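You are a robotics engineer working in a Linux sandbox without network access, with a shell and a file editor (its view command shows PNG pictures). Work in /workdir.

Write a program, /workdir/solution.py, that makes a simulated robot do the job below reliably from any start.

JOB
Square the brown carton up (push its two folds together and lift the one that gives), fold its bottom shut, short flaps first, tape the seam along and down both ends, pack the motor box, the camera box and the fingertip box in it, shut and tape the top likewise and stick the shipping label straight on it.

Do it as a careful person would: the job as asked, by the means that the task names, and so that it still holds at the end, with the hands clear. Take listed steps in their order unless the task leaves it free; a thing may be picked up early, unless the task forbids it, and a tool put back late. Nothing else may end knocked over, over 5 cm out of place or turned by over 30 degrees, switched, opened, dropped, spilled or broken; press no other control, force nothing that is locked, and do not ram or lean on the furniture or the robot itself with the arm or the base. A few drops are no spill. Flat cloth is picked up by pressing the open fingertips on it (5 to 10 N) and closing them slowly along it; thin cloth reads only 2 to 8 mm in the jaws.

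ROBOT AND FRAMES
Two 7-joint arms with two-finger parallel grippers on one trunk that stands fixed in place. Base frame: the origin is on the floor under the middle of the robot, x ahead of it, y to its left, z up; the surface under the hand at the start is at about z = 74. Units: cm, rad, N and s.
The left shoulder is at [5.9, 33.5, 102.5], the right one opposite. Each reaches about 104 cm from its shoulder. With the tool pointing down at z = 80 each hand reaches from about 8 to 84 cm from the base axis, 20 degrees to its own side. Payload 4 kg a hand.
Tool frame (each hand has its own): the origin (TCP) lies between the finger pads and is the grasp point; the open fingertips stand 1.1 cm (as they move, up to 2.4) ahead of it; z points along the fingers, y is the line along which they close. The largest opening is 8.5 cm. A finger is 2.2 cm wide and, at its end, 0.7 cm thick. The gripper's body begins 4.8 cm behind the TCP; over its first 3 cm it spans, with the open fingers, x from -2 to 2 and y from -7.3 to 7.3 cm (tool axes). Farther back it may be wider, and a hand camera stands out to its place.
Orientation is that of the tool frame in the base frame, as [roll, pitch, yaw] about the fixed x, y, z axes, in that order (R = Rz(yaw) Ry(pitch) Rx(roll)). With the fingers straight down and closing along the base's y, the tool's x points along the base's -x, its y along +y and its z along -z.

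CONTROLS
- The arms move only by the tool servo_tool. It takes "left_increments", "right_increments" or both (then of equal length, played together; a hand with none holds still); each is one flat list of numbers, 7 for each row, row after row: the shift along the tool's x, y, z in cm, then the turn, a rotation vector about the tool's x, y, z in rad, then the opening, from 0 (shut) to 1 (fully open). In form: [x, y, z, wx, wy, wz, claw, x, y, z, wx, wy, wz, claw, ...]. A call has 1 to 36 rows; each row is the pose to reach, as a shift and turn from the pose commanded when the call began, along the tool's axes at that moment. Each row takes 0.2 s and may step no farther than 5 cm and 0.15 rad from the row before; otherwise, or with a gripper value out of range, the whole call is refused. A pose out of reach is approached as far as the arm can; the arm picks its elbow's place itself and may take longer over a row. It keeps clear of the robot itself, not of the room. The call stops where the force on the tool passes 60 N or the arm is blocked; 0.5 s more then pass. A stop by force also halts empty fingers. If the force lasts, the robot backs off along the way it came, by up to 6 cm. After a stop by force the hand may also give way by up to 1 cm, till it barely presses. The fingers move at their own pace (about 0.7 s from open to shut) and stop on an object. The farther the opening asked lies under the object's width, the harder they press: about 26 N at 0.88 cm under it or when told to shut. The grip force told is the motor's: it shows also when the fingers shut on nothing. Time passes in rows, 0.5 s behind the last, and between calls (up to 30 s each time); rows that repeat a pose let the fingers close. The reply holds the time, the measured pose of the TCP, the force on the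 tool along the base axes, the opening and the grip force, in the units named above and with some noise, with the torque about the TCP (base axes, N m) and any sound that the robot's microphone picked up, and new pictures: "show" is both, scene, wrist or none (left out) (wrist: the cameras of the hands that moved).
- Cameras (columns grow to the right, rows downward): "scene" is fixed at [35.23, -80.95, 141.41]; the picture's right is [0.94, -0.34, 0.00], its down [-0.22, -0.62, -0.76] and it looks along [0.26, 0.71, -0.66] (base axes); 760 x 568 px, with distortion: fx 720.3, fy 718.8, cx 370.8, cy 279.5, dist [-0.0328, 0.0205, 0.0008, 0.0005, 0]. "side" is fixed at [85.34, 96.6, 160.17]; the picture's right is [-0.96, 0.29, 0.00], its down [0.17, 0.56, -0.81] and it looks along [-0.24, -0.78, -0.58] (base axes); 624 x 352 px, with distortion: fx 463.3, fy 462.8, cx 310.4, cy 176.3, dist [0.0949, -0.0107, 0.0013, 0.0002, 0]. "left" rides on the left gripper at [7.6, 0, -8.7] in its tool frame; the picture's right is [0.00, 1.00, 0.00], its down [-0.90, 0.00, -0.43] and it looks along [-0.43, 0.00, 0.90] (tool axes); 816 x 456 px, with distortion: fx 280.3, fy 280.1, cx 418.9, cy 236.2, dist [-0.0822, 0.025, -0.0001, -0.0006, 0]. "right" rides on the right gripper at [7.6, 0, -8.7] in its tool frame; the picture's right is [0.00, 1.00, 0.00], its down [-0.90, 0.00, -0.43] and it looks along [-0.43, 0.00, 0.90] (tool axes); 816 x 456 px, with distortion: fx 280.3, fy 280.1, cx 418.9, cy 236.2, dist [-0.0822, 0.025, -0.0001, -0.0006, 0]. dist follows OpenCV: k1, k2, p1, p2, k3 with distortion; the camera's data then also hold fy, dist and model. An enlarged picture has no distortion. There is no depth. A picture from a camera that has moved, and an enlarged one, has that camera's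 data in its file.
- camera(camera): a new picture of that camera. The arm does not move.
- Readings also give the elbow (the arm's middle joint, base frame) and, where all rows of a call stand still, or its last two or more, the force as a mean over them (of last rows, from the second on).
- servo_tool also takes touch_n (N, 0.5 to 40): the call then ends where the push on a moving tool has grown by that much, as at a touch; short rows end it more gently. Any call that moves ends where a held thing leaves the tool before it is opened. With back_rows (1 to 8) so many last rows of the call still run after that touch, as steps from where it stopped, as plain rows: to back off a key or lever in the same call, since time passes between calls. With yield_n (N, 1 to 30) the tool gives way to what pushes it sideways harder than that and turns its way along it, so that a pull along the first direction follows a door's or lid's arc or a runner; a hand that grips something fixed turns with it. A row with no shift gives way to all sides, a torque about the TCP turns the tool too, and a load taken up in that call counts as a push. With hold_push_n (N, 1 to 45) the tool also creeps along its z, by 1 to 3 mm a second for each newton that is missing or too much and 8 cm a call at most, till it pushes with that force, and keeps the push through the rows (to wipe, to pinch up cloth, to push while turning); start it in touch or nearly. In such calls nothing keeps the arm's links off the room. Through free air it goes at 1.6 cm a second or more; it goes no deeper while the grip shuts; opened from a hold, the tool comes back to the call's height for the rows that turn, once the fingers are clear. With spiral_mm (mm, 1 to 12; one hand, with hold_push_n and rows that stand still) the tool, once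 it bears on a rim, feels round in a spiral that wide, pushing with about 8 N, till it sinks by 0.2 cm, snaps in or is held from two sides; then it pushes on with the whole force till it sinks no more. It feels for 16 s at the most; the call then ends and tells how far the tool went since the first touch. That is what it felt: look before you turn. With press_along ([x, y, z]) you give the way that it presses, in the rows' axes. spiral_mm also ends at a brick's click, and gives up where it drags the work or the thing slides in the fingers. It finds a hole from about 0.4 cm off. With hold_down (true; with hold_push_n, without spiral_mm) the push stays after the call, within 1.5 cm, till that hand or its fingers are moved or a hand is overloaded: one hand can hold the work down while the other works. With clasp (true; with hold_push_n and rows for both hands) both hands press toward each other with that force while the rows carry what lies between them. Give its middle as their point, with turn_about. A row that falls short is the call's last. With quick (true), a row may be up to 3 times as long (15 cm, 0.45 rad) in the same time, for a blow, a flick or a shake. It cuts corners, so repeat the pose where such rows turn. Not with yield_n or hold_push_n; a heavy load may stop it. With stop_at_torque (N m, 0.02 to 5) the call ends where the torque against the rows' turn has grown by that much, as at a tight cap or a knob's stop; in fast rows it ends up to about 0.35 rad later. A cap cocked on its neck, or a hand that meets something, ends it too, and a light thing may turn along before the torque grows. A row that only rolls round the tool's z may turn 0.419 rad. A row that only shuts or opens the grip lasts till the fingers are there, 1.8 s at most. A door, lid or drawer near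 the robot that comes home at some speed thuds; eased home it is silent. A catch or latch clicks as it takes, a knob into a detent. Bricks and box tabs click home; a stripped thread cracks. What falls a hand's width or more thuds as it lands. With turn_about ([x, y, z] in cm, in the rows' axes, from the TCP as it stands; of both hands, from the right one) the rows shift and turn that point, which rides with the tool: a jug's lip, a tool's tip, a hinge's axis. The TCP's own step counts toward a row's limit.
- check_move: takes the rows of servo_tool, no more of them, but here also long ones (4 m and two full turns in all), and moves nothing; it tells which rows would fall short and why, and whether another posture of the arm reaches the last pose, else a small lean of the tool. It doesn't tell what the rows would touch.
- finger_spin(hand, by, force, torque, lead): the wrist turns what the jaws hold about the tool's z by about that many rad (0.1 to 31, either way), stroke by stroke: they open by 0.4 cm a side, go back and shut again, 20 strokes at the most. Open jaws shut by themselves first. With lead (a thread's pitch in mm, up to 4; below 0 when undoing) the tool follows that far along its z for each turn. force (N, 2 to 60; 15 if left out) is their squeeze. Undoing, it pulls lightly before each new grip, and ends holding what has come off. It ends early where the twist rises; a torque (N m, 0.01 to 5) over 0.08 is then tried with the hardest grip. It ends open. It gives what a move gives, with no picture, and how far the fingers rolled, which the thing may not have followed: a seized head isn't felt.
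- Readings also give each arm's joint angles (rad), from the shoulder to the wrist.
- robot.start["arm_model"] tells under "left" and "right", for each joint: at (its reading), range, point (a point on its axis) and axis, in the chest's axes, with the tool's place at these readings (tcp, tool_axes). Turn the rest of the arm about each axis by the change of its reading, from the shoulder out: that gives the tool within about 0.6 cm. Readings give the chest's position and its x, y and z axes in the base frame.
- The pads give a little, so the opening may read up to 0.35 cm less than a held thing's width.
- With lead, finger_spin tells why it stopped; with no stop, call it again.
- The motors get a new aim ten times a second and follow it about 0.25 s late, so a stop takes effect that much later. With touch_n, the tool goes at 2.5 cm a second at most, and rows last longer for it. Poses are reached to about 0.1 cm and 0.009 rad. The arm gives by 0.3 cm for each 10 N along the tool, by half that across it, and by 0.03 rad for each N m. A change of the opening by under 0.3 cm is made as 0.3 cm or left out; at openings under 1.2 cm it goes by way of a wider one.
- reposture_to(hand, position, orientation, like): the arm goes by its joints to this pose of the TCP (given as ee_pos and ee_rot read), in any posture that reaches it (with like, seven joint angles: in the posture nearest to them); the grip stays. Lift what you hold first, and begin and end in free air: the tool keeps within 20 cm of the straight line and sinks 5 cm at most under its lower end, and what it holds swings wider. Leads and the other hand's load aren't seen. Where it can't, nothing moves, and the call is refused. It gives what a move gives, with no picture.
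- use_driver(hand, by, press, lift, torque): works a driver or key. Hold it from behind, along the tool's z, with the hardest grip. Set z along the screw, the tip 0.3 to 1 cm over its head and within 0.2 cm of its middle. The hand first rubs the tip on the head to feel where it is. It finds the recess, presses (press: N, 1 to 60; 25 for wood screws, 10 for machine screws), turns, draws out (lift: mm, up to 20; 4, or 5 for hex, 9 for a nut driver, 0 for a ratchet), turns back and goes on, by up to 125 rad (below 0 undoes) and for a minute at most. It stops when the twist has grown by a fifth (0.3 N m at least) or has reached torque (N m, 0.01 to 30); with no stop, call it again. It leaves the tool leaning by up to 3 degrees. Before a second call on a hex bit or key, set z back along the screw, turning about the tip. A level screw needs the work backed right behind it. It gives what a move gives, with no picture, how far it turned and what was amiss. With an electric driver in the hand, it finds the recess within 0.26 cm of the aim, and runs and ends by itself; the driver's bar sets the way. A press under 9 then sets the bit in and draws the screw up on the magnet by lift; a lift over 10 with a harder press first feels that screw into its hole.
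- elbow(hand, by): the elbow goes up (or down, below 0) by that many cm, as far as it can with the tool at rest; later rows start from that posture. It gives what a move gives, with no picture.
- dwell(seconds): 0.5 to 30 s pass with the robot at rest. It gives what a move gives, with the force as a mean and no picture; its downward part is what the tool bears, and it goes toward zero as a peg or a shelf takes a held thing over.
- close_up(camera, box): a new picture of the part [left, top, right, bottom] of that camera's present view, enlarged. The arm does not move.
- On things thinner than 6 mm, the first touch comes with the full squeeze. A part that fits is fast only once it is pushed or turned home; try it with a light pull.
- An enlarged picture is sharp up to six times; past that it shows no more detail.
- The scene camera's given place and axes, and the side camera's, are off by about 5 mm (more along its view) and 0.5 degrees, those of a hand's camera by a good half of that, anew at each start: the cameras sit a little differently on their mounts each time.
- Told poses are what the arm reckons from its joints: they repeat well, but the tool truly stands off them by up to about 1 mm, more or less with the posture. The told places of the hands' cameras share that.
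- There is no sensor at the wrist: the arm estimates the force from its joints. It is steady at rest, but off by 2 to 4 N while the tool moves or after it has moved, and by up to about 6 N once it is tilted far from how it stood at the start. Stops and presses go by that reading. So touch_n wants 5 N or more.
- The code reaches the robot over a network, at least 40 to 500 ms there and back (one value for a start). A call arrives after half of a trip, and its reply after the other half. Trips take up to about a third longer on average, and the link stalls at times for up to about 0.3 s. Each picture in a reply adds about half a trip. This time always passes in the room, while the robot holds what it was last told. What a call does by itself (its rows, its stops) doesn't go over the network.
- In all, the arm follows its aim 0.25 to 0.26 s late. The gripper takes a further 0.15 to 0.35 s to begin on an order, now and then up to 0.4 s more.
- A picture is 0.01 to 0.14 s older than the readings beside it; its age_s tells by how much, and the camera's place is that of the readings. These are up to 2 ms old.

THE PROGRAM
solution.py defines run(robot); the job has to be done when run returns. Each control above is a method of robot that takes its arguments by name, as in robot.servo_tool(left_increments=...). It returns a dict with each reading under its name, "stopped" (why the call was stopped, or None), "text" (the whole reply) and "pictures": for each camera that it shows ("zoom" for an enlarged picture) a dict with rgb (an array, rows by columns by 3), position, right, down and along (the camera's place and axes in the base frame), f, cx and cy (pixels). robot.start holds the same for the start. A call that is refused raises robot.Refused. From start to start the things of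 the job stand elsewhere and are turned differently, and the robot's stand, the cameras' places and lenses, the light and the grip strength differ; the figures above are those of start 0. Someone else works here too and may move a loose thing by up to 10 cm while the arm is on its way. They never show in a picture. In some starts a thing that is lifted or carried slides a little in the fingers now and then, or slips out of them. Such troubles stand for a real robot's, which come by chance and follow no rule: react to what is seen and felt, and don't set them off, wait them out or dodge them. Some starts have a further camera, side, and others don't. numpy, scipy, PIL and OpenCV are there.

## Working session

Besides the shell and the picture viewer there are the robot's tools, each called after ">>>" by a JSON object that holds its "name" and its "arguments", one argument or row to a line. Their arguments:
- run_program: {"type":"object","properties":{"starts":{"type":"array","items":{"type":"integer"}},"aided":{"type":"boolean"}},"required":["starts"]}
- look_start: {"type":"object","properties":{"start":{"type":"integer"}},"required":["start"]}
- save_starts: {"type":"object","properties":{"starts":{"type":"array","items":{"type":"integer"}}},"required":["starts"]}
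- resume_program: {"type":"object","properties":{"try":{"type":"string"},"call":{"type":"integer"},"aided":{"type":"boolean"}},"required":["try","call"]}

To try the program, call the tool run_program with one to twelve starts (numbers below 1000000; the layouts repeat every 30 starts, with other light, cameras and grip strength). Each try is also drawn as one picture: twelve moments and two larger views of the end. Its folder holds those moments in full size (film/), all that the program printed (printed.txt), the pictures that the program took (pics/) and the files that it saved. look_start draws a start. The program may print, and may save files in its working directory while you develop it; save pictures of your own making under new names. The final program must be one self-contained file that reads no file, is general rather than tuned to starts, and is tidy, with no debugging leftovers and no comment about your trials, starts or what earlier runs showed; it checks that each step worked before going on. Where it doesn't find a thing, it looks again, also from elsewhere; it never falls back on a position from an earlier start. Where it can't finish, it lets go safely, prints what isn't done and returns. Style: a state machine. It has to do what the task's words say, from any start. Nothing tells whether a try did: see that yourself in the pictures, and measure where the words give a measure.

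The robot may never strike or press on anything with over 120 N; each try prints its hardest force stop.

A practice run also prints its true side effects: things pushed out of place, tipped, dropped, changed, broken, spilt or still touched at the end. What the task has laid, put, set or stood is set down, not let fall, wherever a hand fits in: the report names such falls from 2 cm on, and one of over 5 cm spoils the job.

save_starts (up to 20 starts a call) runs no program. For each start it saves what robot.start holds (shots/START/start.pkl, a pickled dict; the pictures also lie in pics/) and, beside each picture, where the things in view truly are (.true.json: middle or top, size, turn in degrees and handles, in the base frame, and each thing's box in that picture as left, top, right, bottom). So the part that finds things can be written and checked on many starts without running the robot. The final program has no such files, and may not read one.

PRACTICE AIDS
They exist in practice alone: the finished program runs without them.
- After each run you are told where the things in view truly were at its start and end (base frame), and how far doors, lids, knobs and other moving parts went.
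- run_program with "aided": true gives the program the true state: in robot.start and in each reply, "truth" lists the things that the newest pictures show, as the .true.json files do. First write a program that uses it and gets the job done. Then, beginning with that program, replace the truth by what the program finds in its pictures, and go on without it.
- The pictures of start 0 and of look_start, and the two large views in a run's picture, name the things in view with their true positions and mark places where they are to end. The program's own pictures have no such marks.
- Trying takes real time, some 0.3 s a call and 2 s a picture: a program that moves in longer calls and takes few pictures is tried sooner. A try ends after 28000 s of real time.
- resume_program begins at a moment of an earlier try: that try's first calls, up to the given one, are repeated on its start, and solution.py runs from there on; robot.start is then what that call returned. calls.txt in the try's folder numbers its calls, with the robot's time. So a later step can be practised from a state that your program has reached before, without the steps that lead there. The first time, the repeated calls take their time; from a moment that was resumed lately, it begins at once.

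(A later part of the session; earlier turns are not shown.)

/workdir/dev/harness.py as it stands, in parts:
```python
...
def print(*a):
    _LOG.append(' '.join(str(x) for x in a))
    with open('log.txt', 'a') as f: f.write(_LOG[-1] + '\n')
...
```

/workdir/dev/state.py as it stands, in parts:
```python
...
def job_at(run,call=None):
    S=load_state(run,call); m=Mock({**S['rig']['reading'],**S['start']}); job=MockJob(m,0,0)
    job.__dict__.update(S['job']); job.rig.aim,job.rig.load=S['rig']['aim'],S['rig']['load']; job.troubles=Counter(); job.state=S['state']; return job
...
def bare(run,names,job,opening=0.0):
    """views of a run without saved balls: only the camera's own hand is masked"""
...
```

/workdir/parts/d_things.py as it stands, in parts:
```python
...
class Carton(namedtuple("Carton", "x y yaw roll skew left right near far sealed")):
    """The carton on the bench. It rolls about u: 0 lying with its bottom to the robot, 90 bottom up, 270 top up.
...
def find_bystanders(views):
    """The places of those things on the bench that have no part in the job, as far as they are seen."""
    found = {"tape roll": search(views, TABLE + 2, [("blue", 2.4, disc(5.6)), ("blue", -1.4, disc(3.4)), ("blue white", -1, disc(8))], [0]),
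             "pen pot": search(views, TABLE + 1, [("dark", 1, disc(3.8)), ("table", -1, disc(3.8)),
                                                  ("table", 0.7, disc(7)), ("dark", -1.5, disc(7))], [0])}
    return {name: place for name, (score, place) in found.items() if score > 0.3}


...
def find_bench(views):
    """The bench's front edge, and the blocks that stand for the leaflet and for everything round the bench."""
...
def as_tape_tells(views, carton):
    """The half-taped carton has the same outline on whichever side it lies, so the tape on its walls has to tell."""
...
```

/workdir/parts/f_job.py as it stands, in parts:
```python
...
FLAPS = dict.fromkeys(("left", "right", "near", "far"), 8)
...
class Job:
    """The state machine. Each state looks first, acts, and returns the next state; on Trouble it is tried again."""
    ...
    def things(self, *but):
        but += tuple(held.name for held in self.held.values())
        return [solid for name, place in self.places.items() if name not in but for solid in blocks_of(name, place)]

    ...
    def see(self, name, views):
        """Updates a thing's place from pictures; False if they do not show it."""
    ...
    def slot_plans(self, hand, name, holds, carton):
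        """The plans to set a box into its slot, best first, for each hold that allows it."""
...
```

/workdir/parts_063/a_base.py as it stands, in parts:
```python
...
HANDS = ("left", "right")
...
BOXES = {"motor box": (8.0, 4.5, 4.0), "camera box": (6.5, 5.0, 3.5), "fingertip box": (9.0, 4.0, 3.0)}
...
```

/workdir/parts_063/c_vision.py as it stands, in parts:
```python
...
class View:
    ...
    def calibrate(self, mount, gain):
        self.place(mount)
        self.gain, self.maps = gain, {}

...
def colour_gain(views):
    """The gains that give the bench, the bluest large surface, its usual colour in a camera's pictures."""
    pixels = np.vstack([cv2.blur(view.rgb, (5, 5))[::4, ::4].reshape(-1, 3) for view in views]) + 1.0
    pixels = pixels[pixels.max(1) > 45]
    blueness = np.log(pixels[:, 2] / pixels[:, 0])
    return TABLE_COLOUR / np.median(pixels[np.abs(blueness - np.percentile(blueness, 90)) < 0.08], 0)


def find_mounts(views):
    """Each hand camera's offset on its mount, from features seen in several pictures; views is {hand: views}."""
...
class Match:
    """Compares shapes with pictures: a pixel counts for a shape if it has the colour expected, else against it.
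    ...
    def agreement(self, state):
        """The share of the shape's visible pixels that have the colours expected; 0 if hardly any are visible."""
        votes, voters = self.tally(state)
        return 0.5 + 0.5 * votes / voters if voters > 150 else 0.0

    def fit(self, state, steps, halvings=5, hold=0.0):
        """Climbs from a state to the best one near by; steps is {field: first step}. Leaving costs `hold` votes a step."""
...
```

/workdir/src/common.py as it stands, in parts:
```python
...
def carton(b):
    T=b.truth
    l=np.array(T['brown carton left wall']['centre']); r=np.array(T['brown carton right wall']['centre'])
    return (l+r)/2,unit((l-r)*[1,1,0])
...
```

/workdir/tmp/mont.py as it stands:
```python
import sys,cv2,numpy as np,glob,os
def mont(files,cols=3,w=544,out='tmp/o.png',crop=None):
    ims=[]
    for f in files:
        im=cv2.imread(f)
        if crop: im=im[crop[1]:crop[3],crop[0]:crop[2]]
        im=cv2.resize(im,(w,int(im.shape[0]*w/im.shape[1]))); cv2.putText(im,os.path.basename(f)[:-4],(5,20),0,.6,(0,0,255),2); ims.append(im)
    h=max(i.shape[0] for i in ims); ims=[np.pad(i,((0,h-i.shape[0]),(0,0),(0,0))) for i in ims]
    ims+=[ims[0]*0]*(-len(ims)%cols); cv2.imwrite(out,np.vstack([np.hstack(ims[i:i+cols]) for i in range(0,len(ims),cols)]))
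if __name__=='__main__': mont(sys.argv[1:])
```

```bash
cd /workdir; cat parts/b_arm.py; sed -n 1,60p dev/mock.py; ls runs/063_start360/pics | grep png | head -12
```

```text
# -------------------------------------------------------------------------------------------------- arms

# Balls that cover a hand, in tool axes: x, y when shut, y when open, z when shut, z when open, radius.
FINGER_BALLS = [(x, s * 0.45, s * 4.7, z, z - 1.3, 0.6) for s in (1, -1) for z in (1.85, 0.7, -0.5) for x in (0.55, -0.55)]
HAND_BALLS = np.array(
    FINGER_BALLS
    + [(0, s * shut, s * wide, z, z_wide, r) for s in (1, -1) for shut, wide, z, z_wide, r in (
        (1.3, 5.6, -2.3, -3.0, 1.3), (3.1, 6.1, -4.2, -4.4, 1.4), (4.9, 5.9, -6.2, -6.2, 1.5), (4.6, 5.4, -8.3, -8.3, 1.7),
        (1.6, 1.6, -6.9, -6.9, 2.2))]
    + [(x, y, y, z, z, r) for x, y, z, r in (
        (0, 0, -11.5, 3.9), (0, 0, -15, 3.9), (0, 0, -19, 3.9), (0, 0, -23, 4.1), (0, 0, -27, 4.6), (0, 0, -31, 5.2),
        (-4.1, 1, -9.2, 1.6), (-4.1, -1, -9.2, 1.6), (-4.1, 1, -10.8, 1.6), (-4.1, -1, -10.8, 1.6),
        (8.05, 0, -9.65, 2.1), (5, 0, -11, 1.5), (5.6, 2.7, -14.9, 2.3), (5.6, 0, -14.9, 2.3), (5.6, -2.7, -14.9, 2.3))])
FINGERS = len(FINGER_BALLS)
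WRIST = 31.0
NO_LOAD = np.zeros((0, 4))
SWIVELS = np.arange(-80, 81, 20)
# The cost of a radian of joint travel, for an empty hand and for a loaded one.
EMPTY, LOADED = 0.06, 0.35

Plan = namedtuple("Plan", "cost index path postures balls")


def hand_balls(p, R, opening, load=NO_LOAD):
    """The balls of hands at poses given as arrays, followed by those of what they hold."""
    x, y_shut, y_open, z_shut, z_open, radius = HAND_BALLS.T
    opening = np.asarray(opening, float)[..., None]
    drawn_in = (finger_reach(0) - finger_reach(opening)) / (finger_reach(0) - finger_reach(1))
    local = np.stack(np.broadcast_arrays(x, y_shut + (y_open - y_shut) * opening, z_shut + (z_open - z_shut) * drawn_in, radius), -1)
    local = np.concatenate([local, np.broadcast_to(load, local.shape[:-2] + load.shape)], -2)
    centres = local[..., :3] @ np.swapaxes(R, -1, -2) + p[..., None, :]
    return np.concatenate([centres, np.broadcast_to(local[..., 3:], centres.shape[:-1] + (1,))], -1)


def crowding(gap, wanted):
    """The cost of a gap that is smaller than wanted; it grows steeply towards contact."""
    return np.maximum(wanted - gap, 0) * 2.0 / wanted + np.maximum(0.8 - gap, 0) * 8


class Arm:
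    """Kinematics of one arm, for many postures at a time."""

    def __init__(self, model, chest, chest_axes):
        self.zero, (self.low, self.high) = np.array(model["at"]), np.array(model["range"]).T
        self.points = np.array(model["point"]) @ chest_axes + chest
        self.axes = np.array([unit(axis) for axis in model["axis"]]) @ chest_axes
        self.tcp = np.array(model["tcp"]) @ chest_axes + chest
        self.tool = Rotation.from_matrix((np.array(model["tool_axes"]) @ chest_axes).T).as_matrix()
        self.cross = [np.cross(np.eye(3), axis) for axis in self.axes]
        self.shoulder = self.points[1]
        _, (self.upright,), (points,), (axes,) = self.forward(np.zeros((1, 7)))
        self.signs, self.lengths = np.sign(axes[:, 1] + axes[:, 2]), np.diff(points[[1, 3, 5], 2])
        self.column = np.array([[*(self.shoulder - Z * drop), 6.5] for drop in (0, 8, 16, 24)])

    def forward(self, q):
        R, shift, points, axes = np.broadcast_to(np.eye(3), (len(q), 3, 3)), 0, [], []
        for point, axis, K, angle in zip(self.points, self.axes, self.cross, (q - self.zero).T[:, :, None, None]):
            points.append(R @ point + shift)
            axes.append(R @ axis)
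            R = R @ (np.eye(3) + np.sin(angle) * K + (1 - np.cos(angle)) * (K @ K))
            shift = points[-1] - R @ point
        return R @ self.tcp + shift, R @ self.tool, np.stack(points, 1), np.stack(axes, 1)

    def solve(self, p, R, q, rounds):
        """Leads postures to poses by least joint motion, away from the limits; also tells which arrive."""
        for done in range(rounds + 1):
            tcp, tool, points, axes = self.forward(q)
            error = np.c_[(p - tcp) / 30, Rotation.from_matrix(R @ tool.transpose(0, 2, 1)).as_rotvec()]
            size = np.linalg.norm(error, axis=1, keepdims=True)
            if done == rounds:
                return q, size[:, 0] < 0.008
            J = np.concatenate([np.cross(axes, tcp[:, None] - points) / 30, axes], 2)
            inverse = J @ np.linalg.inv(J.transpose(0, 2, 1) @ J + 1e-3 * np.eye(6))
            pull = 0.2 * (np.maximum(self.low + 0.3 - q, 0) - np.maximum(q + 0.3 - self.high, 0))
            wanted = error * np.minimum(1, 0.4 / np.maximum(size, 1e-9)) - np.einsum("nij,ni->nj", J, pull)
            q = np.clip(q + pull + np.einsum("nij,nj->ni", inverse, wanted), self.low, self.high)

    def guesses(self, p, R):
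        """Rough postures (poses, 4 * swivels, 7) for poses, with the elbow swung by each of SWIVELS from straight up."""
        upper, lower = self.lengths
        span = (p - R[:, :, 2] * WRIST - self.shoulder)[:, None]
        length = np.linalg.norm(span, axis=-1, keepdims=True)
        along = span / length
        aside = np.cross(along, Z) / np.maximum(np.linalg.norm(along[..., :2], axis=-1, keepdims=True), 1e-6)
        out = np.cross(aside, along) * cos(SWIVELS)[:, None] + aside * sin(SWIVELS)[:, None]
        rise = np.arccos(np.clip((upper ** 2 + length ** 2 - lower ** 2) / (2 * upper * length), -1, 1))
        bend = np.arccos(np.clip((length ** 2 - upper ** 2 - lower ** 2) / (2 * upper * lower), -1, 1))

        def link(angle):
            x, z = along * np.sin(angle) - out * np.cos(angle), along * np.cos(angle) + out * np.sin(angle)
            return np.stack([x, np.cross(z, x), z], -1)

        def both_ways(M):
            angles = np.stack([np.arctan2(M[..., 1, 2], M[..., 0, 2]), np.arccos(np.clip(M[..., 2, 2], -1, 1)),
                               np.arctan2(M[..., 2, 1], -M[..., 2, 0])], -1)
            return angles, wrap(angles * [1, -1, 1] + [np.pi, 0, np.pi], 2 * np.pi)

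        wrists = both_ways(np.swapaxes(link(rise - bend), -1, -2) @ (R @ self.upright.T)[:, None])
        return np.concatenate([np.concatenate([shoulder, bend + 0 * out[..., :1], wrist], -1)
                               for shoulder in both_ways(link(rise)) for wrist in wrists], 1) * self.signs

    def follow(self, p, R, chosen, present):
        """The different ways to follow the chosen ones of some paths: each way's path number and its postures."""
        q = self.guesses(p[chosen, 0], R[chosen, 0])
        index, q = np.repeat(chosen, q.shape[1]), q.reshape(-1, 7)
        index, q = np.r_[index, chosen], np.vstack([q, self.solve(p[chosen, 0], R[chosen, 0], np.tile(present, (len(chosen), 1)), 12)[0]])
        usual = ((q >= self.low) & (q <= self.high)).all(1) & (np.abs(q[:, 0]) < np.where(q[:, 1] > 0, 2.1, 1.1)) & (q[:, 1] > -0.8)
        index, q = index[usual], q[usual]
        q, arrived = self.solve(p[index, 0], R[index, 0], q, 4)
        index, postures = index[arrived], q[arrived][:, None]
        for step in range(1, p.shape[1]):
            if len(index):
                q, arrived = self.solve(p[index, step], R[index, step], postures[:, -1], 4)
                index, postures = index[arrived], np.concatenate([postures, q[:, None]], 1)[arrived]
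        return index, postures

    def balls(self, q, opening, load=NO_LOAD):
        """The balls of the hand, its load, the forearm and the upper arm."""
        tcp, tool, points, _ = self.forward(q.reshape(-1, 7))
        shares = np.linspace(0.2, 1, 5)[:, None]
        wrist, elbow, shoulder = (points[:, joint, None] for joint in (5, 3, 1))
        links = np.concatenate([wrist + (elbow - wrist) * shares, elbow + (shoulder - elbow) * shares], 1)
        balls = np.concatenate([hand_balls(tcp, tool, np.broadcast_to(opening, q.shape[:-1]).ravel(), load),
                                np.concatenate([links, np.full(links.shape[:2] + (1,), 5.4)], 2)], 1)
        return balls.reshape(q.shape[:-1] + balls.shape[1:])

    def strain(self, q):
        """The cost of postures near a joint limit, with a straight wrist, or with the elbow low."""
        margin = np.minimum(q - self.low, self.high - q).min(-1)
        return (np.maximum(0.35 - margin, 0) * 8 + np.maximum(0.1 - margin, 0) * 40
                + np.maximum(0.3 - np.abs(q[..., 5]), 0) * 4 + np.maximum(q[..., 1] - 1.5, 0) * 3)


class Rig:
    """Moves the two arms: plans postures for paths, travels between them and plays the paths."""

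    def __init__(self, robot):
        self.robot, self.reading, self.sounds = robot, robot.start, []
        chest = np.array(self.reading["chest position"], float), np.array(self.reading["chest axes"], float)
        self.arms = {hand: Arm(robot.start["arm_model"][hand], *chest) for hand in HANDS}
        self.aim = {hand: self.pose(hand) for hand in HANDS}
        self.load, self.random = dict.fromkeys(HANDS, NO_LOAD), np.random.default_rng(0)

    def note(self, reply):
        if "left_ee_pos" in reply:
            self.reading = reply
        self.sounds += [line for line in reply.get("text", "").split("\n") if line.startswith("heard")]
        return reply

    def width(self, hand):
        return self.reading[hand + "_gripper_width"]

    def force(self, hand):
        return np.array(self.reading[hand + "_force"], float)

    def posture(self, hand):
        return np.array(self.reading[hand + "_joint angles"], float)

    def pose(self, hand):
        return Pose(np.array(self.reading[hand + "_ee_pos"], float), Rotation.from_euler("xyz", self.reading[hand + "_ee_rot"]).as_matrix(),
                    float(np.clip(self.width(hand) / STROKE, 0, 1)))

    def balls(self, hand, load=NO_LOAD):
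        return self.arms[hand].balls(self.posture(hand), self.pose(hand).opening, load)

    def resync(self, hand):
        self.aim[hand] = opened(self.pose(hand), self.aim[hand].opening)

    def move(self, paths, cm=4.0, rad=0.14, rest=0, **options):
        """Plays paths of equally many poses, {hand: poses}, together. Returns why it ended early, or None."""
        rows = {hand: [self.aim[hand]] for hand in paths}
        for poses in zip(*paths.values()):
            count = max(steps_between(rows[hand][-1], pose, cm, rad) for hand, pose in zip(paths, poses))
            for hand, pose in zip(paths, poses):
                rows[hand] += between(rows[hand][-1], pose, count)
        rows = {hand: poses[1:] + poses[-1:] * rest for hand, poses in rows.items()}
        for first in range(0, len(next(iter(rows.values()))), 36):
            part = {hand: poses[first:first + 36] for hand, poses in rows.items()}
            increments = {hand + "_increments": self.increments(self.aim[hand], poses) for hand, poses in part.items()}
            stopped = self.note(self.robot.servo_tool(**increments, **options))["stopped"]
            for hand, poses in part.items():
                self.aim[hand], pose = poses[-1], self.pose(hand)
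                give = 0.6 + 0.1 * np.linalg.norm(self.force(hand))
                if not stopped and steps_between(pose, poses[-1], give, 0.06 + give / 15) > 1:
                    stopped = f"the {hand} hand fell short"
            if stopped:
                for hand in HANDS:
                    self.resync(hand)
                return stopped
        return None

    @staticmethod
    def increments(start, poses):
        return [float(value) for pose in poses for value in (
            *(pose.p - start.p) @ start.R, *turn_between(start.R, pose.R) @ start.R, np.clip(pose.opening, 0, 1))]

    def play(self, paths, **options):
        """Like move, for paths that must be played to their end."""
        stopped = self.move(paths, **options)
        if stopped:
            raise Trouble(stopped)

    def release(self, paths, **options):
        """Like play, but goes on after the stop that is reported when something leaves the jaws, or seems to."""
        for _ in range(2):
            stopped = self.move(paths, **options)
            if not stopped or "left the tool" not in stopped:
                break
        if stopped:
            raise Trouble(stopped)

    def wait(self, seconds):
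        self.note(self.robot.dwell(seconds=seconds))

    def grip(self, hand, opening):
        self.move({hand: [opened(self.aim[hand], opening)]}, rest=2)
        return self.width(hand)

    # Planning

    def room(self, hand, balls, blocks):
        """The gap between an arm and the blocks, the table, and the two columns."""
        gap = np.minimum(gap_to_blocks(balls, blocks), (balls[..., FINGERS:, 2] - balls[..., FINGERS:, 3]).min(-1) - TABLE + 0.8)
        gap = np.minimum(gap, gap_to_balls(balls[..., FINGERS:, :], self.arms[OTHER[hand]].column) - 1.5)
        return np.minimum(gap, gap_to_balls(balls[..., FINGERS:-10, :], self.arms[hand].column) - 1.5)

    def rate(self, hand, options, blocks, load=NO_LOAD, beside=None, tried=24):
        """Plans for options (cost, path) with equally many poses: one for each posture that can follow, best first.

        beside holds balls that the other arm takes up meanwhile.
        """
        arm = self.arms[hand]
        dense = [path[:1] + [pose for a, b in zip(path, path[1:]) for pose in between(a, b, 3)] for _, path in options]
        p, R, opening = (np.array([[pose[field] for pose in path] for path in dense], float) for field in range(3))
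        costs = np.array([cost for cost, _ in options], float)
        reach = np.linalg.norm(p - R[..., 2] * WRIST - arm.shoulder, axis=-1)
        rough = (costs + crowding(gap_to_blocks(hand_balls(p, R, opening), blocks).min(1), 3)
                 + np.maximum(reach.max(1) - 70, 0) + np.maximum(27 - reach.min(1), 0))
        if beside is not None:
            rough += crowding(gap_to_balls(hand_balls(p[:, -1], R[:, -1], opening[:, -1]), beside), 3)
        index, postures = arm.follow(p, R, np.argsort(rough)[:tried], self.posture(hand))
        if not len(index):
            return []
        balls = arm.balls(postures, opening[index], load)
        gap = self.room(hand, balls, blocks).min(1)
        if beside is not None:
            gap = np.minimum(gap, np.min([gap_to_balls(balls[:, step], beside) for step in range(0, balls.shape[1], 3)], 0) - 0.3)
        travel = np.abs(postures[:, 0] - self.posture(hand)).sum(1) * (LOADED if len(self.load[hand]) else EMPTY)
        total = costs[index] + crowding(gap, 3) + arm.strain(postures).max(1) + travel
        return [Plan(total[k], index[k], options[index[k]][1], postures[k], balls[k]) for k in np.argsort(total) if gap[k] > 0]

    def plan(self, hand, options, blocks, **more):
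        plans = self.rate(hand, options, blocks, **more)
        if not plans:
            raise Trouble(f"the {hand} arm has no way to do it")
        return plans[0]

    @staticmethod
    def pair(plans):
        """The best two plans, one for each hand, that keep the arms apart when they are played together."""
        least, best = np.inf, None
        for right in varied(plans["right"]):
            lefts = [left for left in plans["left"][:150] if left.cost + right.cost < least]
            if lefts:
                gaps = gap_to_balls(np.array([left.balls[::-2] for left in lefts]), right.balls[::-2]).min(1)
                costs = [left.cost for left in lefts] + crowding(gaps - 1, 4) + np.where(gaps > 0.3, 0, np.inf)
                if costs.min() + right.cost < least:
                    least, best = costs.min() + right.cost, {"left": lefts[costs.argmin()]._replace(cost=costs.min()), "right": right}
        if best is None:
            raise Trouble("the two arms have no way to do it")
        return best

    def plan_both(self, options, blocks, **more):
        return self.pair({hand: self.rate(hand, options[hand], blocks, self.load[hand], **more) for hand in HANDS})

    # Travelling

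    def route(self, hand, goal, blocks):
        """Postures that lead by straight joint motions to a goal posture, well clear of everything; or None.

        A load is taken the short and low way.
        """
        arm, start, load = self.arms[hand], self.posture(hand), self.load[hand]
        other, shares = self.balls(OTHER[hand], self.load[OTHER[hand]]), np.linspace(0, 1, 12)[:, None]

        def gaps(balls):
            return np.minimum(self.room(hand, balls, blocks), gap_to_balls(balls[..., FINGERS::2, :], other[FINGERS::2]) - 1.5)

        def best_of(vias):
            count = len(vias)
            stops = np.concatenate([np.tile(start, (count, 1, 1)), np.clip(vias, arm.low + 0.1, arm.high - 0.1), np.tile(goal, (count, 1, 1))], 1)
            legs = np.diff(stops, axis=1)
            balls = arm.balls((stops[:, :3, None] + legs[:, :, None] * shares).reshape(count, -1, 7), self.pose(hand).opening, load)
            gap = gaps(balls)
            cost = np.abs(legs).max(2).sum(1) + 2 * np.maximum(4 - gap, 0).mean(1) + 1000 * (gap.min(1) < least)
            if len(load):
                track = balls[:, :, len(HAND_BALLS):len(HAND_BALLS) + len(load), :3].mean(2)
                cost += np.linalg.norm(np.diff(track, axis=1), axis=2).sum(1) / 12 + track[..., 2].max(1) / 8
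            return stops[cost.argmin()] if cost.min() < 1000 else None

        least = min(2.0, gaps(arm.balls(np.array([start, goal]), self.pose(hand).opening, load)).min() - 0.3)
        thirds = np.linspace(start, goal, 4)
        if not len(load) and best_of(thirds[None, 1:3]) is not None:
            return [start, goal]
        tcp, tool, _, _ = arm.forward(thirds)
        arches = [arm.solve(p + Z * height, tool[rows], thirds[rows], 8)[0] for height in (0, 6, 12, 20)
                  for p, rows in ((tcp[[0, 3]], [0, 3]), (np.linspace(tcp[0], tcp[3], 4)[1:3], [1, 2]))]
        for spread, count in ((0.1, 40), (0.3, 100), (0.6, 200), (0.4, 300), (0.8, 300), (1.1, 300)):
            vias = start + (goal - start) * np.sort(self.random.uniform(-0.1, 1.1, (count, 2, 1)), 1)
            vias += self.random.normal(size=(count, 1, 7)) * spread + self.random.normal(size=(count, 2, 7)) * spread / 3
            best = best_of(np.vstack([vias, arches]))
            if best is not None:
                for nudge in (0.25, 0.15, 0.1, 0.05) if len(load) else ():
                    best = best_of(np.vstack([best[None, 1:3], best[1:3] + self.random.normal(size=(80, 2, 7)) * nudge]))
                return list(best)
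        return None

    def swing(self, hand, start, goal, depth=0):
        """One straight joint motion, in pieces where the tool would bow too far for a single call."""
        tcp, tool, _, _ = self.arms[hand].forward(np.linspace(start, goal, 9))
        bow = np.linalg.norm(tcp - np.linspace(tcp[0], tcp[-1], 9), axis=1).max()
        if depth >= 3 or (bow < 16 and tcp[:, 2].min() > min(tcp[0, 2], tcp[-1, 2]) - 3.5):
            try:
                stopped = self.note(self.robot.reposture_to(hand=hand, position=tcp[-1].tolist(), like=goal.tolist(),
                                                            orientation=Rotation.from_matrix(tool[-1]).as_euler("xyz").tolist()))["stopped"]
                self.resync(hand)
                if stopped:
                    raise Trouble(stopped)
                return
            except self.robot.Refused as refusal:
                if depth >= 3:
                    raise Trouble(str(refusal))
        self.swing(hand, start, (start + goal) / 2, depth + 1)
        self.swing(hand, (start + goal) / 2, goal, depth + 1)

    def travel(self, hand, plan, blocks):
        """Brings a hand to the start of its plan; False if the way is barred."""
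        stops = self.route(hand, plan.postures[0], blocks)
        for start, goal in zip(stops or [], (stops or [])[1:]):
            if np.abs(goal - start).max() > 0.02:
                self.swing(hand, start, goal)
        return stops is not None

    def park(self, hand, blocks):
        """Takes an arm out of the other's way, to its own side."""
        options = [(0, [Pose(np.array([x, SIDE[hand] * 46.0, 112]), aimed(-Z, yawed(turn) @ X), self.aim[hand].opening)])
                   for x in (36, 42) for turn in range(0, 360, 90)]
        if not self.travel(hand, self.plan(hand, options, blocks, load=self.load[hand]), blocks):
            raise Trouble(f"the {hand} arm cannot get out of the way")

    def begin(self, plans, blocks, settle=True):
        """Brings the hands to the starts of their plans, {hand: plan}; an arm that is in the way yields."""
        def hindered(hand):
            needed = plans[hand].balls[:1] if len(plans) > 1 else plans[hand].balls
            return gap_to_balls(needed, self.balls(OTHER[hand], self.load[OTHER[hand]])).min() < 4

        waiting = sorted(plans, key=hindered)
        for hand in waiting:
            yields = hand == waiting[0]
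            if yields and hindered(hand) or not self.travel(hand, plans[hand], blocks):
                if yields:
                    self.park(OTHER[hand], blocks)
                if not self.travel(hand, plans[hand], blocks):
                    raise Trouble(f"the {hand} arm finds no way there")
        if settle:
            self.play({hand: plan.path[:1] for hand, plan in plans.items()})


def varied(plans, each=4, most=12):
    """The best plans, with only a few postures for each option."""
    counts, kept = {}, []
    for plan in plans:
        counts[plan.index] = counts.get(plan.index, 0) + 1
        if counts[plan.index] <= each:
            kept.append(plan)
    return kept[:most]


def onward(plan, laters):
    """The cost of a plan that takes a load up, together with the best of some plans that the load may be carried to."""
    return plan.cost + min((later.cost + LOADED * np.abs(later.postures[0] - plan.postures[-1]).sum() for later in laters), default=np.inf)


def cost_of(*planners):
    """The summed cost of the plans that some functions make, each as a dict; endless if one finds no way."""
    try:
        return sum(plan.cost for planner in planners for plan in planner().values())
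    except Trouble:
        return np.inf


def best_place(places, rough, cost_at, tries, good):
    """The least cost of some places and its row. They are tried by their rough costs, till one is good enough."""
    rough, spurned, best = np.array(rough), np.zeros(len(places)), (np.inf, None)
    for tried in range(min(3 * tries, len(places))):
        row = (rough + spurned).argmin()
        if rough[row] + good / 2 > best[0] or (tried >= tries and best[0] < 2 * good):
            break
        cost = cost_at(places[row])
        best = min(best, (rough[row] + cost, row), key=lambda pair: pair[0])
        if cost < good:
            break
        spurned += 2 * np.exp(-(((places - places[row]) / [4, 5, 8, 3][:places.shape[1]]) ** 2).sum(1))
        spurned[row] = np.inf
    return best
# kinematic mock: plans everything on a layout, believing every step
exec(open('/workdir/dev/load.py').read())
import traceback
class Refused(Exception): pass
class Mock:
    Refused=Refused
    def __init__(s,start):
        s.start=start; s.arms={h:Arm(start['arm_model'][h],np.array(start['chest position']),np.array(start['chest axes'])) for h in HANDS}
        s.q={h:np.array(start[h+'_joint angles']) for h in HANDS}; s.w={h:8.5 for h in HANDS}; s.cmd={h:s.fk(h) for h in HANDS}; s.t=0; s.calls=0; s.job=None; s.least=(99,); s.tracks={}
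    def fk(s,h):
        p,R,_,_=s.arms[h].forward(s.q[h][None]); return p[0],R[0]
    def reply(s):
        r={'stopped':None,'text':'','clock':s.t}; s.calls+=1
        for h in HANDS:
            p,R=s.fk(h); r.update({h+'_ee_pos':p,h+'_ee_rot':Rotation.from_matrix(R).as_euler('xyz'),h+'_force':np.zeros(3),h+'_gripper_width':s.w[h],h+'_joint angles':s.q[h]})
        return r
    def servo_tool(s,left_increments=None,right_increments=None,**k):
        for h,inc in (('left',left_increments),('right',right_increments)):
            if inc is None: continue
            rows=np.array(inc).reshape(-1,7); p0,R0=s.cmd[h]; assert len(rows)<=36
            if np.linalg.norm(np.diff(np.vstack([np.zeros(3),rows[:,:3]]),axis=0),axis=1).max()>5: raise Refused('step')
            for r in rows:
                p,R=p0+R0@r[:3],R0@Rotation.from_rotvec(r[3:6]).as_matrix()
                s.q[h]=s.arms[h].solve(p[None],R[None],s.q[h][None],2)[0][0]
            s.q[h]=s.arms[h].solve(p[None],R[None],s.q[h][None],2)[0][0]
            s.cmd[h]=p,R; s.w[h]=max(r[6]*8.5,s.job.jaw(h))
        s.t+=.8+.2*len(rows); return s.reply()
    def dwell(s,seconds): s.t+=seconds; return s.reply()
    def reposture_to(s,hand,position,orientation,like):
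        s.t+=1.3+np.abs(np.array(like)-s.q[hand]).max()/.45
        if hand in s.job.held:
            P,R,_,_=s.arms[hand].forward(np.linspace(s.q[hand],like,9)); c=P+R@s.job.rig.load[hand][:,:3].mean(0); s.tracks.setdefault((s.job.held[hand].name,len(s.job.done),s.job.taped),[]).append(c)
        pass; s.q[hand]=np.array(like); s.cmd[hand]=s.fk(hand); return s.reply()
def layout(s):
    T=truth(s); P={}
    mt=next((T['masking tape']['centre'] for _ in [0] if 'masking tape' in T),None)
    if mt is None:
        mt={0:(63.5,32),1:(48.5,22),5:(58.5,22),14:(58.5,22),23:(68.5,22),19:(53.5,32)}[s%30]
    for n in BOXES: P[n]=Place(*T[n]['centre'][:2],T[n]['yaw'])
    L=T['shipping label']; P['label']=P['feeder']=Place(*L['centre'][:2],L['yaw']+90)
    P['gun']=Place(mt[0]-7.6,mt[1]-86.6,10); P['tape roll']=Place(*mt[:2],0)
    C=T['brown carton']; yaw=C['yaw']+90; c=np.array(C['centre'])-yawed(yaw)[:,1]*9.1
    return P,Carton(c[0],c[1],yaw,0,FLAT,0,0,0,0,False),mt
class MockJob(Job):
    def __init__(s,robot,seed,verbose):
        super().__init__(robot); s.seed=seed; robot.job=s; s.log=[]; s.verbose=verbose; s.state=None; s.want=None
    def jaw(s,h):
        n=(s.held[h].name if h in s.held else None) or (s.want if s.want and s.want[0]==h else (0,None))[1]
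        return {None:0,'gun':2,'label':.04,**{k:v[1] for k,v in BOXES.items()}}[n]
    def survey(s):
        global from_above,search
        s.places,s.carton,mt=layout(s.seed); g=s.places['gun']; rg=np.random.default_rng(s.seed)
        front=g.x-22; leaflet=Place(g.x+19.3+(0 if s.seed<30 else rg.uniform(0,5)),g.y+31.6+(0 if s.seed<30 else rg.uniform(-8,8)),0)
        while s.carton.gaps([s.carton[:3]],bench_of(front,leaflet).blocks)[0][0]<.3: leaflet=leaflet._replace(x=leaflet.x+.5)
        s.bench=bench_of(front,leaflet); s.gun_home=g; s.places['pen pot']=Place(g.x+1.4,g.y-17,0)
        s.rig.play({h:[above(s.rig.aim[h],max(0,107-s.rig.aim[h].p[2]))] for h in HANDS})
        return 'place_flat'
    def snap(s,*a,**k): return None
    def watch(s,*g,**k):
        s.look({h:sights(s.carton.centre,s.carton.yaw+SIDE[h]*105,52,42) for h in HANDS if h not in s.held}); return []
000_left.png
000_right.png
000_scene.png
000_side.png
002_left.png
003_right.png
007_left.png
008_right.png
012_left.png
013_right.png
017_left.png
018_right.png
```

```bash
cd /workdir; cat > tmp/a360.py <<'E'
exec(open('/workdir/dev/state.py').read())
run='063_start360'
# any saved state of a harness run on the same layout gives the arm model
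import glob
print(sorted(glob.glob('runs/*_start0/state*'))[:2], sorted(glob.glob('runs/*start30/state*'))[:1], sorted(glob.glob('runs/*start90/state*'))[:1], sorted(glob.glob('runs/*start300/state*'))[:1])
job=job_at('061_start300')
job.mounts,job.gains=dict.fromkeys(HANDS,np.zeros(6)),dict.fromkeys(HANDS,np.ones(3))
V={'left':bare(run,[2],job,1)+bare(run,[7,12,17],job,.5),'right':bare(run,[3],job,1)+bare(run,[8,13,18],job,.5)}
job.mounts,job.gains=find_mounts(V),{h:colour_gain(V[h]) for h in HANDS}
print(job.mounts,job.gains)
for h in HANDS:
    for v in V[h]: v.calibrate(job.mounts[h],job.gains[h])
vs=V['left']+V['right']
job.bench,job.places,job.packed,job.carton=find_bench(vs),{},{},None
for n in ('gun','label',*BOXES): print(n,job.see(n,vs),job.places.get(n))
job.places.update(find_bystanders(vs)); print(job.places, job.bench.front)
job.carton=Carton(45.8,-19.9,6,-90,90,0,0,0,0,True)
w=bare(run,[367,368],job,.5)
m=Match(w,Carton.shape,job.things()); c=m.fit(job.carton,{"x":3,"y":3,"yaw":8,**FLAPS},6); print(c,m.agreement(c))
import pickle; pickle.dump((job.mounts,job.gains,[tuple(b) for b in job.bench.blocks],job.bench.front,{k:tuple(v) for k,v in job.places.items()}),open('tmp/s360.pk','wb'))
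job.carton=c
print(job.see('motor box',bare(run,[370],job,.5)),job.places['motor box'])
holds=list(product((0,7,13),(0,1.2,-1.2)))
for h in HANDS: print(h,{k:round(v[0].cost,1) for k,v in job.slot_plans(h,'motor box',holds,c).items()})
for sk in (90,87,86.1,93,95,98):
    c=m.fit(job.carton._replace(skew=sk),{"x":3,"y":3,"yaw":8,**FLAPS},6); print(np.round(c,1),round(m.agreement(c),3))
    for h in HANDS: print(h,{k:round(v[0].cost,1) for k,v in job.slot_plans(h,'motor box',holds,c).items()})
E
python3 tmp/a360.py 2>&1 | tail -40
```

```text
['runs/040_start0/state_000_survey.txt', 'runs/040_start0/state_015_place_flat.txt'] [] ['runs/056_start90/state_000_survey.txt'] ['runs/061_start300/state_000_survey.txt']
{'left': array([-0.16024347,  0.31889108, -0.18051666, -0.00256935, -0.00171333,
        0.00379034]), 'right': array([ 0.21295999, -0.31105228,  0.47065743, -0.00866246, -0.00057927,
        0.00176135])} {'left': array([1.10106383, 1.09821429, 1.10294118]), 'right': array([1.078125  , 1.01652893, 1.01351351])}
gun True None
label True None
motor box True None
camera box True None
fingertip box True None
{'tape roll': Place(x=np.float64(63.5), y=np.float64(32.5), yaw=0.0, up=0.0, pitch=0.0, roll=0.0), 'pen pot': Place(x=np.float64(57.0), y=np.float64(-71.5), yaw=0.0, up=0.0, pitch=0.0, roll=0.0)} 33.5
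Carton(x=np.float64(48.14375), y=np.float64(-18.025), yaw=np.float64(18.625), roll=-90, skew=90, left=np.float64(2.125), right=np.float64(3.625), near=np.float64(0.625), far=np.float64(3.0), sealed=True) 0.979943671994752
Traceback (most recent call last):
  File "/workdir/tmp/a360.py", line 22, in <module>
    print(job.see('motor box',bare(run,[370],job,.5)),job.places['motor box'])
                                                      ~~~~~~~~~~^^^^^^^^^^^^^
KeyError: 'motor box'
```

```bash
cd /workdir; sed -i 's/job.see(/Job.see(job,/g' tmp/a360.py; python3 tmp/a360.py 2>&1 | tail -40; cat dev/load.py; sed -n 60,140p dev/mock.py
```

```text
['runs/040_start0/state_000_survey.txt', 'runs/040_start0/state_015_place_flat.txt'] [] ['runs/056_start90/state_000_survey.txt'] ['runs/061_start300/state_000_survey.txt']
{'left': array([-0.16024347,  0.31889108, -0.18051666, -0.00256935, -0.00171333,
        0.00379034]), 'right': array([ 0.21295999, -0.31105228,  0.47065743, -0.00866246, -0.00057927,
        0.00176135])} {'left': array([1.10106383, 1.09821429, 1.10294118]), 'right': array([1.078125  , 1.01652893, 1.01351351])}
gun True Place(x=np.float64(55.9), y=np.float64(-54.7), yaw=np.float64(9.75), up=0.0, pitch=0.0, roll=0.0)
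label True Place(x=np.float64(65.55), y=np.float64(15.8), yaw=np.float64(7.375), up=0.0, pitch=0.0, roll=0.0)
motor box True Place(x=np.float64(43.8), y=np.float64(5.25), yaw=np.float64(114.875), up=0.0, pitch=0.0, roll=0.0)
camera box True Place(x=np.float64(43.1), y=np.float64(29.4), yaw=np.float64(148.5), up=0.0, pitch=0.0, roll=0.0)
fingertip box True Place(x=np.float64(45.05), y=np.float64(17.0), yaw=np.float64(45.25), up=0.0, pitch=0.0, roll=0.0)
{'gun': Place(x=np.float64(55.9), y=np.float64(-54.7), yaw=np.float64(9.75), up=0.0, pitch=0.0, roll=0.0), 'label': Place(x=np.float64(65.55), y=np.float64(15.8), yaw=np.float64(7.375), up=0.0, pitch=0.0, roll=0.0), 'feeder': Place(x=np.float64(65.55), y=np.float64(15.8), yaw=np.float64(7.375), up=0.0, pitch=0.0, roll=0.0), 'motor box': Place(x=np.float64(43.8), y=np.float64(5.25), yaw=np.float64(114.875), up=0.0, pitch=0.0, roll=0.0), 'camera box': Place(x=np.float64(43.1), y=np.float64(29.4), yaw=np.float64(148.5), up=0.0, pitch=0.0, roll=0.0), 'fingertip box': Place(x=np.float64(45.05), y=np.float64(17.0), yaw=np.float64(45.25), up=0.0, pitch=0.0, roll=0.0), 'tape roll': Place(x=np.float64(63.5), y=np.float64(32.5), yaw=0.0, up=0.0, pitch=0.0, roll=0.0), 'pen pot': Place(x=np.float64(57.0), y=np.float64(-71.5), yaw=0.0, up=0.0, pitch=0.0, roll=0.0)} 33.5
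Carton(x=np.float64(48.05), y=np.float64(-18.025), yaw=np.float64(18.25), roll=-90, skew=90, left=np.float64(2.75), right=np.float64(1.0), near=np.float64(1.25), far=np.float64(2.5), sealed=True) 0.9796489192670803
True Place(x=np.float64(43.85), y=np.float64(5.3), yaw=np.float64(113.375), up=0.0, pitch=0.0, roll=0.0)
left {(7, 1.2): np.float64(2.9), (13, 0): np.float64(2.9), (0, 1.2): np.float64(3.0), (7, 0): np.float64(3.3), (13, -1.2): np.float64(4.7)}
right {(7, 1.2): np.float64(2.7), (13, 0): np.float64(2.8), (0, 1.2): np.float64(2.8), (7, 0): np.float64(3.1), (13, -1.2): np.float64(4.6)}
[ 48.  -18.   18.2 -90.   90.    2.8   1.    1.2   2.5   1. ] 0.98
left {(7, 1.2): np.float64(2.9), (13, 0): np.float64(2.9), (0, 1.2): np.float64(3.0), (7, 0): np.float64(3.3), (13, -1.2): np.float64(4.7)}
right {(7, 1.2): np.float64(2.7), (13, 0): np.float64(2.8), (0, 1.2): np.float64(2.8), (7, 0): np.float64(3.1), (13, -1.2): np.float64(4.6)}
[ 48.  -18.   18.4 -90.   87.    1.5  -1.4   1.1   2.5   1. ] 0.98
left {(7, 1.2): np.float64(2.9), (13, 0): np.float64(2.9), (0, 1.2): np.float64(3.0), (7, 0): np.float64(3.3), (13, -1.2): np.float64(4.7)}
right {(7, 1.2): np.float64(2.7), (13, 0): np.float64(2.8), (0, 1.2): np.float64(2.8), (7, 0): np.float64(3.1), (13, -1.2): np.float64(4.6)}
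[ 48.  -18.1  18.2 -90.   86.1   1.6  -1.4   1.2   2.1   1. ] 0.979
left {(7, 1.2): np.float64(2.9), (13, 0): np.float64(2.9), (0, 1.2): np.float64(3.1), (7, 0): np.float64(3.3), (13, -1.2): np.float64(4.8)}
right {(7, 1.2): np.float64(2.7), (13, 0): np.float64(2.8), (0, 1.2): np.float64(2.8), (7, 0): np.float64(3.1), (13, -1.2): np.float64(4.6)}
[ 48.  -18.   18.5 -90.   93.    1.6   6.8   1.1   2.8   1. ] 0.974
left {(7, 1.2): np.float64(2.9), (13, 0): np.float64(2.9), (0, 1.2): np.float64(3.0), (7, 0): np.float64(3.3), (13, -1.2): np.float64(4.7)}
right {(7, 1.2): np.float64(2.7), (13, 0): np.float64(2.8), (0, 1.2): np.float64(2.8), (7, 0): np.float64(3.1), (13, -1.2): np.float64(4.6)}
[ 48.  -17.8  18.5 -90.   95.    1.    7.2   1.1   2.6   1. ] 0.967
left {(7, 1.2): np.float64(2.9), (13, 0): np.float64(2.9), (0, 1.2): np.float64(3.0), (7, 0): np.float64(3.3), (13, -1.2): np.float64(4.7)}
right {(7, 1.2): np.float64(2.7), (13, 0): np.float64(2.8), (0, 1.2): np.float64(2.8), (7, 0): np.float64(3.1), (13, -1.2): np.float64(4.6)}
[ 48.  -17.6  18.5 -90.   98.    1.9   7.5   0.4   2.8   1. ] 0.957
left {(7, 1.2): np.float64(2.9), (13, 0): np.float64(2.9), (0, 1.2): np.float64(3.0), (7, 0): np.float64(3.3), (13, -1.2): np.float64(4.7)}
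right {(7, 1.2): np.float64(2.7), (13, 0): np.float64(2.8), (0, 1.2): np.float64(2.8), (7, 0): np.float64(3.1), (13, -1.2): np.float64(4.6)}
import pickle,json,glob,re,sys,time,os
for f in sorted(glob.glob('/workdir/parts/[a-z]_*.py')): exec(compile(open(f).read(),f,'exec'))
sys.path.insert(0,'/workdir/tmp')
def pic(path):
    d=json.load(open(path[:-4]+'.json')); d['rgb']=cv2.imread(path)[:,:,::-1].copy(); return d
def start_of(s): return pickle.load(open(f'/workdir/shots/{s}/start.pkl','rb'))
def truth(s):
    T={}
    for f in glob.glob(f'/workdir/shots/{s%30}/pics/*.true.json'):
        for t in json.load(open(f))['things']: T[t['name']]=t
    return T
def survey037(s):
    class R_: start=start_of(s)
    rig=Rig(R_); d=f'/workdir/runs/037_start{s}'
    Q=[np.array(re.findall(r'\[(.*?)\]',l)[1].split(),float) for l in open(d+'/printed.txt') if l.startswith(('left','right'))]
    B=[np.vstack([rig.balls(h) for h in HANDS])]+[np.vstack([rig.arms['left'].balls(Q[k],1.),rig.arms['right'].balls(Q[k+1],1.)]) for k in (0,2)]
    return {h:[View(pic(p),b) for p,b in zip(sorted(glob.glob(d+f'/pics/*_{h}.png')),B)] for h in HANDS}
        s.look({h:sights(s.carton.centre,s.carton.yaw+SIDE[h]*105,52,42) for h in HANDS if h not in s.held}); return []
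    def make_sure(s,*a): pass
    def confirm(s,*h,**k): pass
    def see(s,n,v): return True
    def measure_grip(s): return True
    def measure_pinch(s): return s.grip
    def bear(s,*a): return 0
    def lies_inside(s,n,v): s.packed[n]=s.places.pop(n); s.finished('pack the '+n); return True
    def pick(s,h,n,*a):
        s.want=(h,n); super().pick(h,n,*a); s.want=None
    def fetch_gun(s):
        s.want=('right','gun'); r=super().fetch_gun(); s.want=None; return r
    def take_label(s):
        s.want=('left','label'); r=super().take_label(); s.want=None; return r
if __name__=='__main__': tape_shows=lambda *a:True; short_flap_angle=lambda *a:95
if __name__=="__main__": as_tape_tells=lambda v,c:c
if __name__=='__main__': label_on=lambda v,c:Place(0,0,c.yaw+90)
def instrument(job):
    begin=job.rig.begin; travel=job.rig.travel
    def tr(hand,plan,blocks):
        if len(plan.path)>1:
            st=[f.name for f in traceback.extract_stack() if f.name in Job.__dict__ and f.name not in('run','start','carry','pick')]
            job.log.append('%s.%s%d:%.1f'%(st[-1],hand[0],plan.index,plan.cost))
        return travel(hand,plan,blocks)
    job.rig.travel=tr
    st=job.station
    def station(roll,*w):
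        n=len(_N); c=st(roll,*w); job.log.append('@%d(%.0f,%.0f,%.0f)%s'%(roll,c.x,c.y,c.yaw,[round(float(x)) if x<99 else 99 for x in _N[n:]])); return c
    job.station=station
_N=[]; _co=cost_of
def cost_of(*p):
    _N.append(_co(*p)); return _N[-1]
_rate=Rig.rate
def rate_why(rig,hand,options,blocks,load=NO_LOAD,beside=None,tried=24):
    P=_rate(rig,hand,options,blocks,load,beside,tried)
    who=[f.name for f in traceback.extract_stack() if f.name in Job.__dict__][-1:]
    W=os.environ.get('WHY')
    if W and who and who[0] in W.split(',') and (not P or P[0].cost>float(os.environ.get('WLIM',5))):
        arm=rig.arms[hand]; dense=[path[:1]+[pose for a,b in zip(path,path[1:]) for pose in between(a,b,3)] for _,path in options]
        p,R,op=(np.array([[pose[f] for pose in path] for path in dense],float) for f in range(3))
        index,Q=arm.follow(p,R,np.arange(len(options)),rig.posture(hand))
        reach=np.linalg.norm(p-R[...,2]*31-arm.shoulder,axis=-1)
        if not len(index): print('   why',who,hand,'no IK; reach',reach.min(1).max().round(),reach.max(1).min().round()); return P
        B=arm.balls(Q,op[index],load); g=rig.room(hand,B,blocks); gb=np.min([gap_to_balls(B[:,k],beside) for k in range(0,B.shape[1],3)],0)-.3 if beside is not None else np.full(len(g),99)
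        k=(crowding(np.minimum(g.min(1),gb),3)+arm.strain(Q).max(1)).argmin(); st=g[k].argmin()
        G=np.array([gap_to_blocks(B[k,st][:,None],[b]) for b in blocks]); bi,ba=np.unravel_index(G.argmin(),G.shape)
        print('   why',who,hand,'cost',P and round(P[0].cost,1),'opt',index[k],'gap %.1f step %.1f'%(g[k,st],st/3),'block %.1f'%G.min(),blocks[bi].centre.round(),(2*blocks[bi].half).round(),'ball',ba,B[k,st,ba].round(),'beside %.1f strain %.1f'%(gb[k],arm.strain(Q[k]).max()),'reach %.0f-%.0f'%(reach[index[k]].min(),reach[index[k]].max()), Q[k][arm.strain(Q[k]).argmax()].round(1))
    return P
Rig.rate=rate_why
_pair=Rig.pair
def pair_why(plans):
    try: return _pair(plans)
    except Trouble: b=None
    who=[f.name for f in traceback.extract_stack() if f.name in Job.__dict__][-1:]
    if b is None and who[0] in os.environ.get('WHY','').split(',') and all(plans.values()):
        g,l,r=max(((gap_to_balls(l.balls,r.balls).min(),l,r) for l,r in product(*(varied(plans[h]) for h in HANDS))),key=lambda t:t[0])
        k=gap_to_balls(l.balls,r.balls).argmin(); d=np.linalg.norm(l.balls[k,:,None,:3]-r.balls[k,None,:,:3],axis=-1)-l.balls[k,:,None,3]-r.balls[k,None,:,3]
        i,j=np.unravel_index(d.argmin(),d.shape); print('   pair',who,'gap %.1f step %.1f'%(g,k/3),'opts',l.index,r.index,'costs %.1f %.1f'%(l.cost,r.cost),'balls',i,j,l.balls[k,i].round())
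    raise Trouble('pair')
Rig.pair=staticmethod(pair_why)
if __name__=='__main__':
    lim=float(os.environ.get('LIM',0))
    for seed in map(int,sys.argv[1:]):
        t=time.time(); m=Mock(start_of(seed%30)); job=MockJob(m,seed,0); instrument(job); print('==',seed,end=' ')
        job.troubles=type('T',(Counter,),{'__missing__':lambda s,k:9})()
        if os.environ.get('STOP'): setattr(job,os.environ['STOP'],lambda:None)
        job.run()
        print('  ',' '.join(l for l in job.log if l[0]=='@' or float(l.split(':')[1])>lim)); os.environ.get('TRACK') and print('   tr',' '.join('%s:z%.0f,x%.0f,y%.0f,L%.0f'%(k[0][:3],c[:,2].max(),c[:,0].min()-job.bench.front,c[:,1].min()-job.gun_home.y,np.linalg.norm(np.diff(c,axis=0),axis=1).sum()) for k,v in m.tracks.items() for c in [np.vstack(v)])); print('   sim %.0f s, %d calls, cpu %.0f'%(m.t,m.calls,time.time()-t),flush=True)
```

```bash
cd /workdir; cat >> tmp/a360.py <<'E'
print('---- replay')
for n in ('label',*BOXES): print(n,Job.see(job,n,bare(run,[326],job,.5)),np.round(job.places[n],1))
def w(nums,c,**steps):
    vs=bare(run,nums,job,.5); m=Match(vs,Carton.shape,job.things()); c=m.fit(c,{"x":3,"y":3,"yaw":8,**steps},6); print(nums,np.round(c,1),round(m.agreement(c),3)); return vs,m,c
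def rolled(nums,c):
    vs,m,c=w(nums,c); c=m.fit(as_tape_tells(vs,c),{"x":1,"y":1,"yaw":3,**FLAPS}); print('  flaps',np.round(c,1),round(m.agreement(c),3)); return c
c=rolled([331,332],Carton(48,-18,18,90,90,0,0,0,0,True)); job.carton=c
print('gun',Job.see(job,'gun',bare(run,[328],job,.5)),np.round(job.places['gun'],1))
for n in ('label',*BOXES): print(n,Job.see(job,n,bare(run,[326],job,.5)),np.round(job.places[n],1))
c=rolled([349,350],c._replace(roll=0,x=47,y=-19,yaw=8))
c=rolled([367,368],c._replace(roll=-90,x=48,y=-18,yaw=18))
for h in HANDS: print(h,{k:round(v[0].cost,1) for k,v in job.slot_plans(h,'motor box',holds,c).items()})
E
python3 tmp/a360.py 2>&1 | sed -n '/replay/,$p'; P=runs/063_start360/pics; python3 tmp/mont.py $P/326_left.png $P/328_right.png $P/331_left.png $P/332_right.png $P/337_left.png $P/338_right.png
```

```text
---- replay
label False [65.6 15.8  7.4  0.   0.   0. ]
motor box True [ 43.5   5.  108.5   0.    0.    0. ]
camera box True [ 43.1  29.3 148.1   0.    0.    0. ]
fingertip box True [45. 17. 44.  0.  0.  0.]
[331, 332] [ 47.3 -16.   22.1  90.   90.    0.    0.    0.    0.    1. ] 0.977
  flaps [ 47.3 -16.   22.1  90.   90.    0.    0.5  -4.8   1.    1. ] 0.977
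gun True [ 54.4 -54.6  14.    0.    0.    0. ]
label False [65.6 15.8  7.4  0.   0.   0. ]
motor box True [ 43.5   5.  108.5   0.    0.    0. ]
camera box True [ 43.1  29.3 148.1   0.    0.    0. ]
fingertip box True [45. 17. 44.  0.  0.  0.]
[349, 350] [ 45.8 -19.9   6.8   0.   90.    0.    0.5  -4.8   1.    1. ] 0.959
  flaps [ 46.  -19.9   6.6   0.   90.    0.5   2.    3.2  30.    1. ] 0.987
[367, 368] [ 47.9 -18.2  18.6 -90.   90.    0.5   2.    3.2  30.    1. ] 0.981
  flaps [ 47.9 -18.   18.4 -90.   90.    3.2   4.8   1.8  56.    1. ] 0.983
left {}
right {}
```

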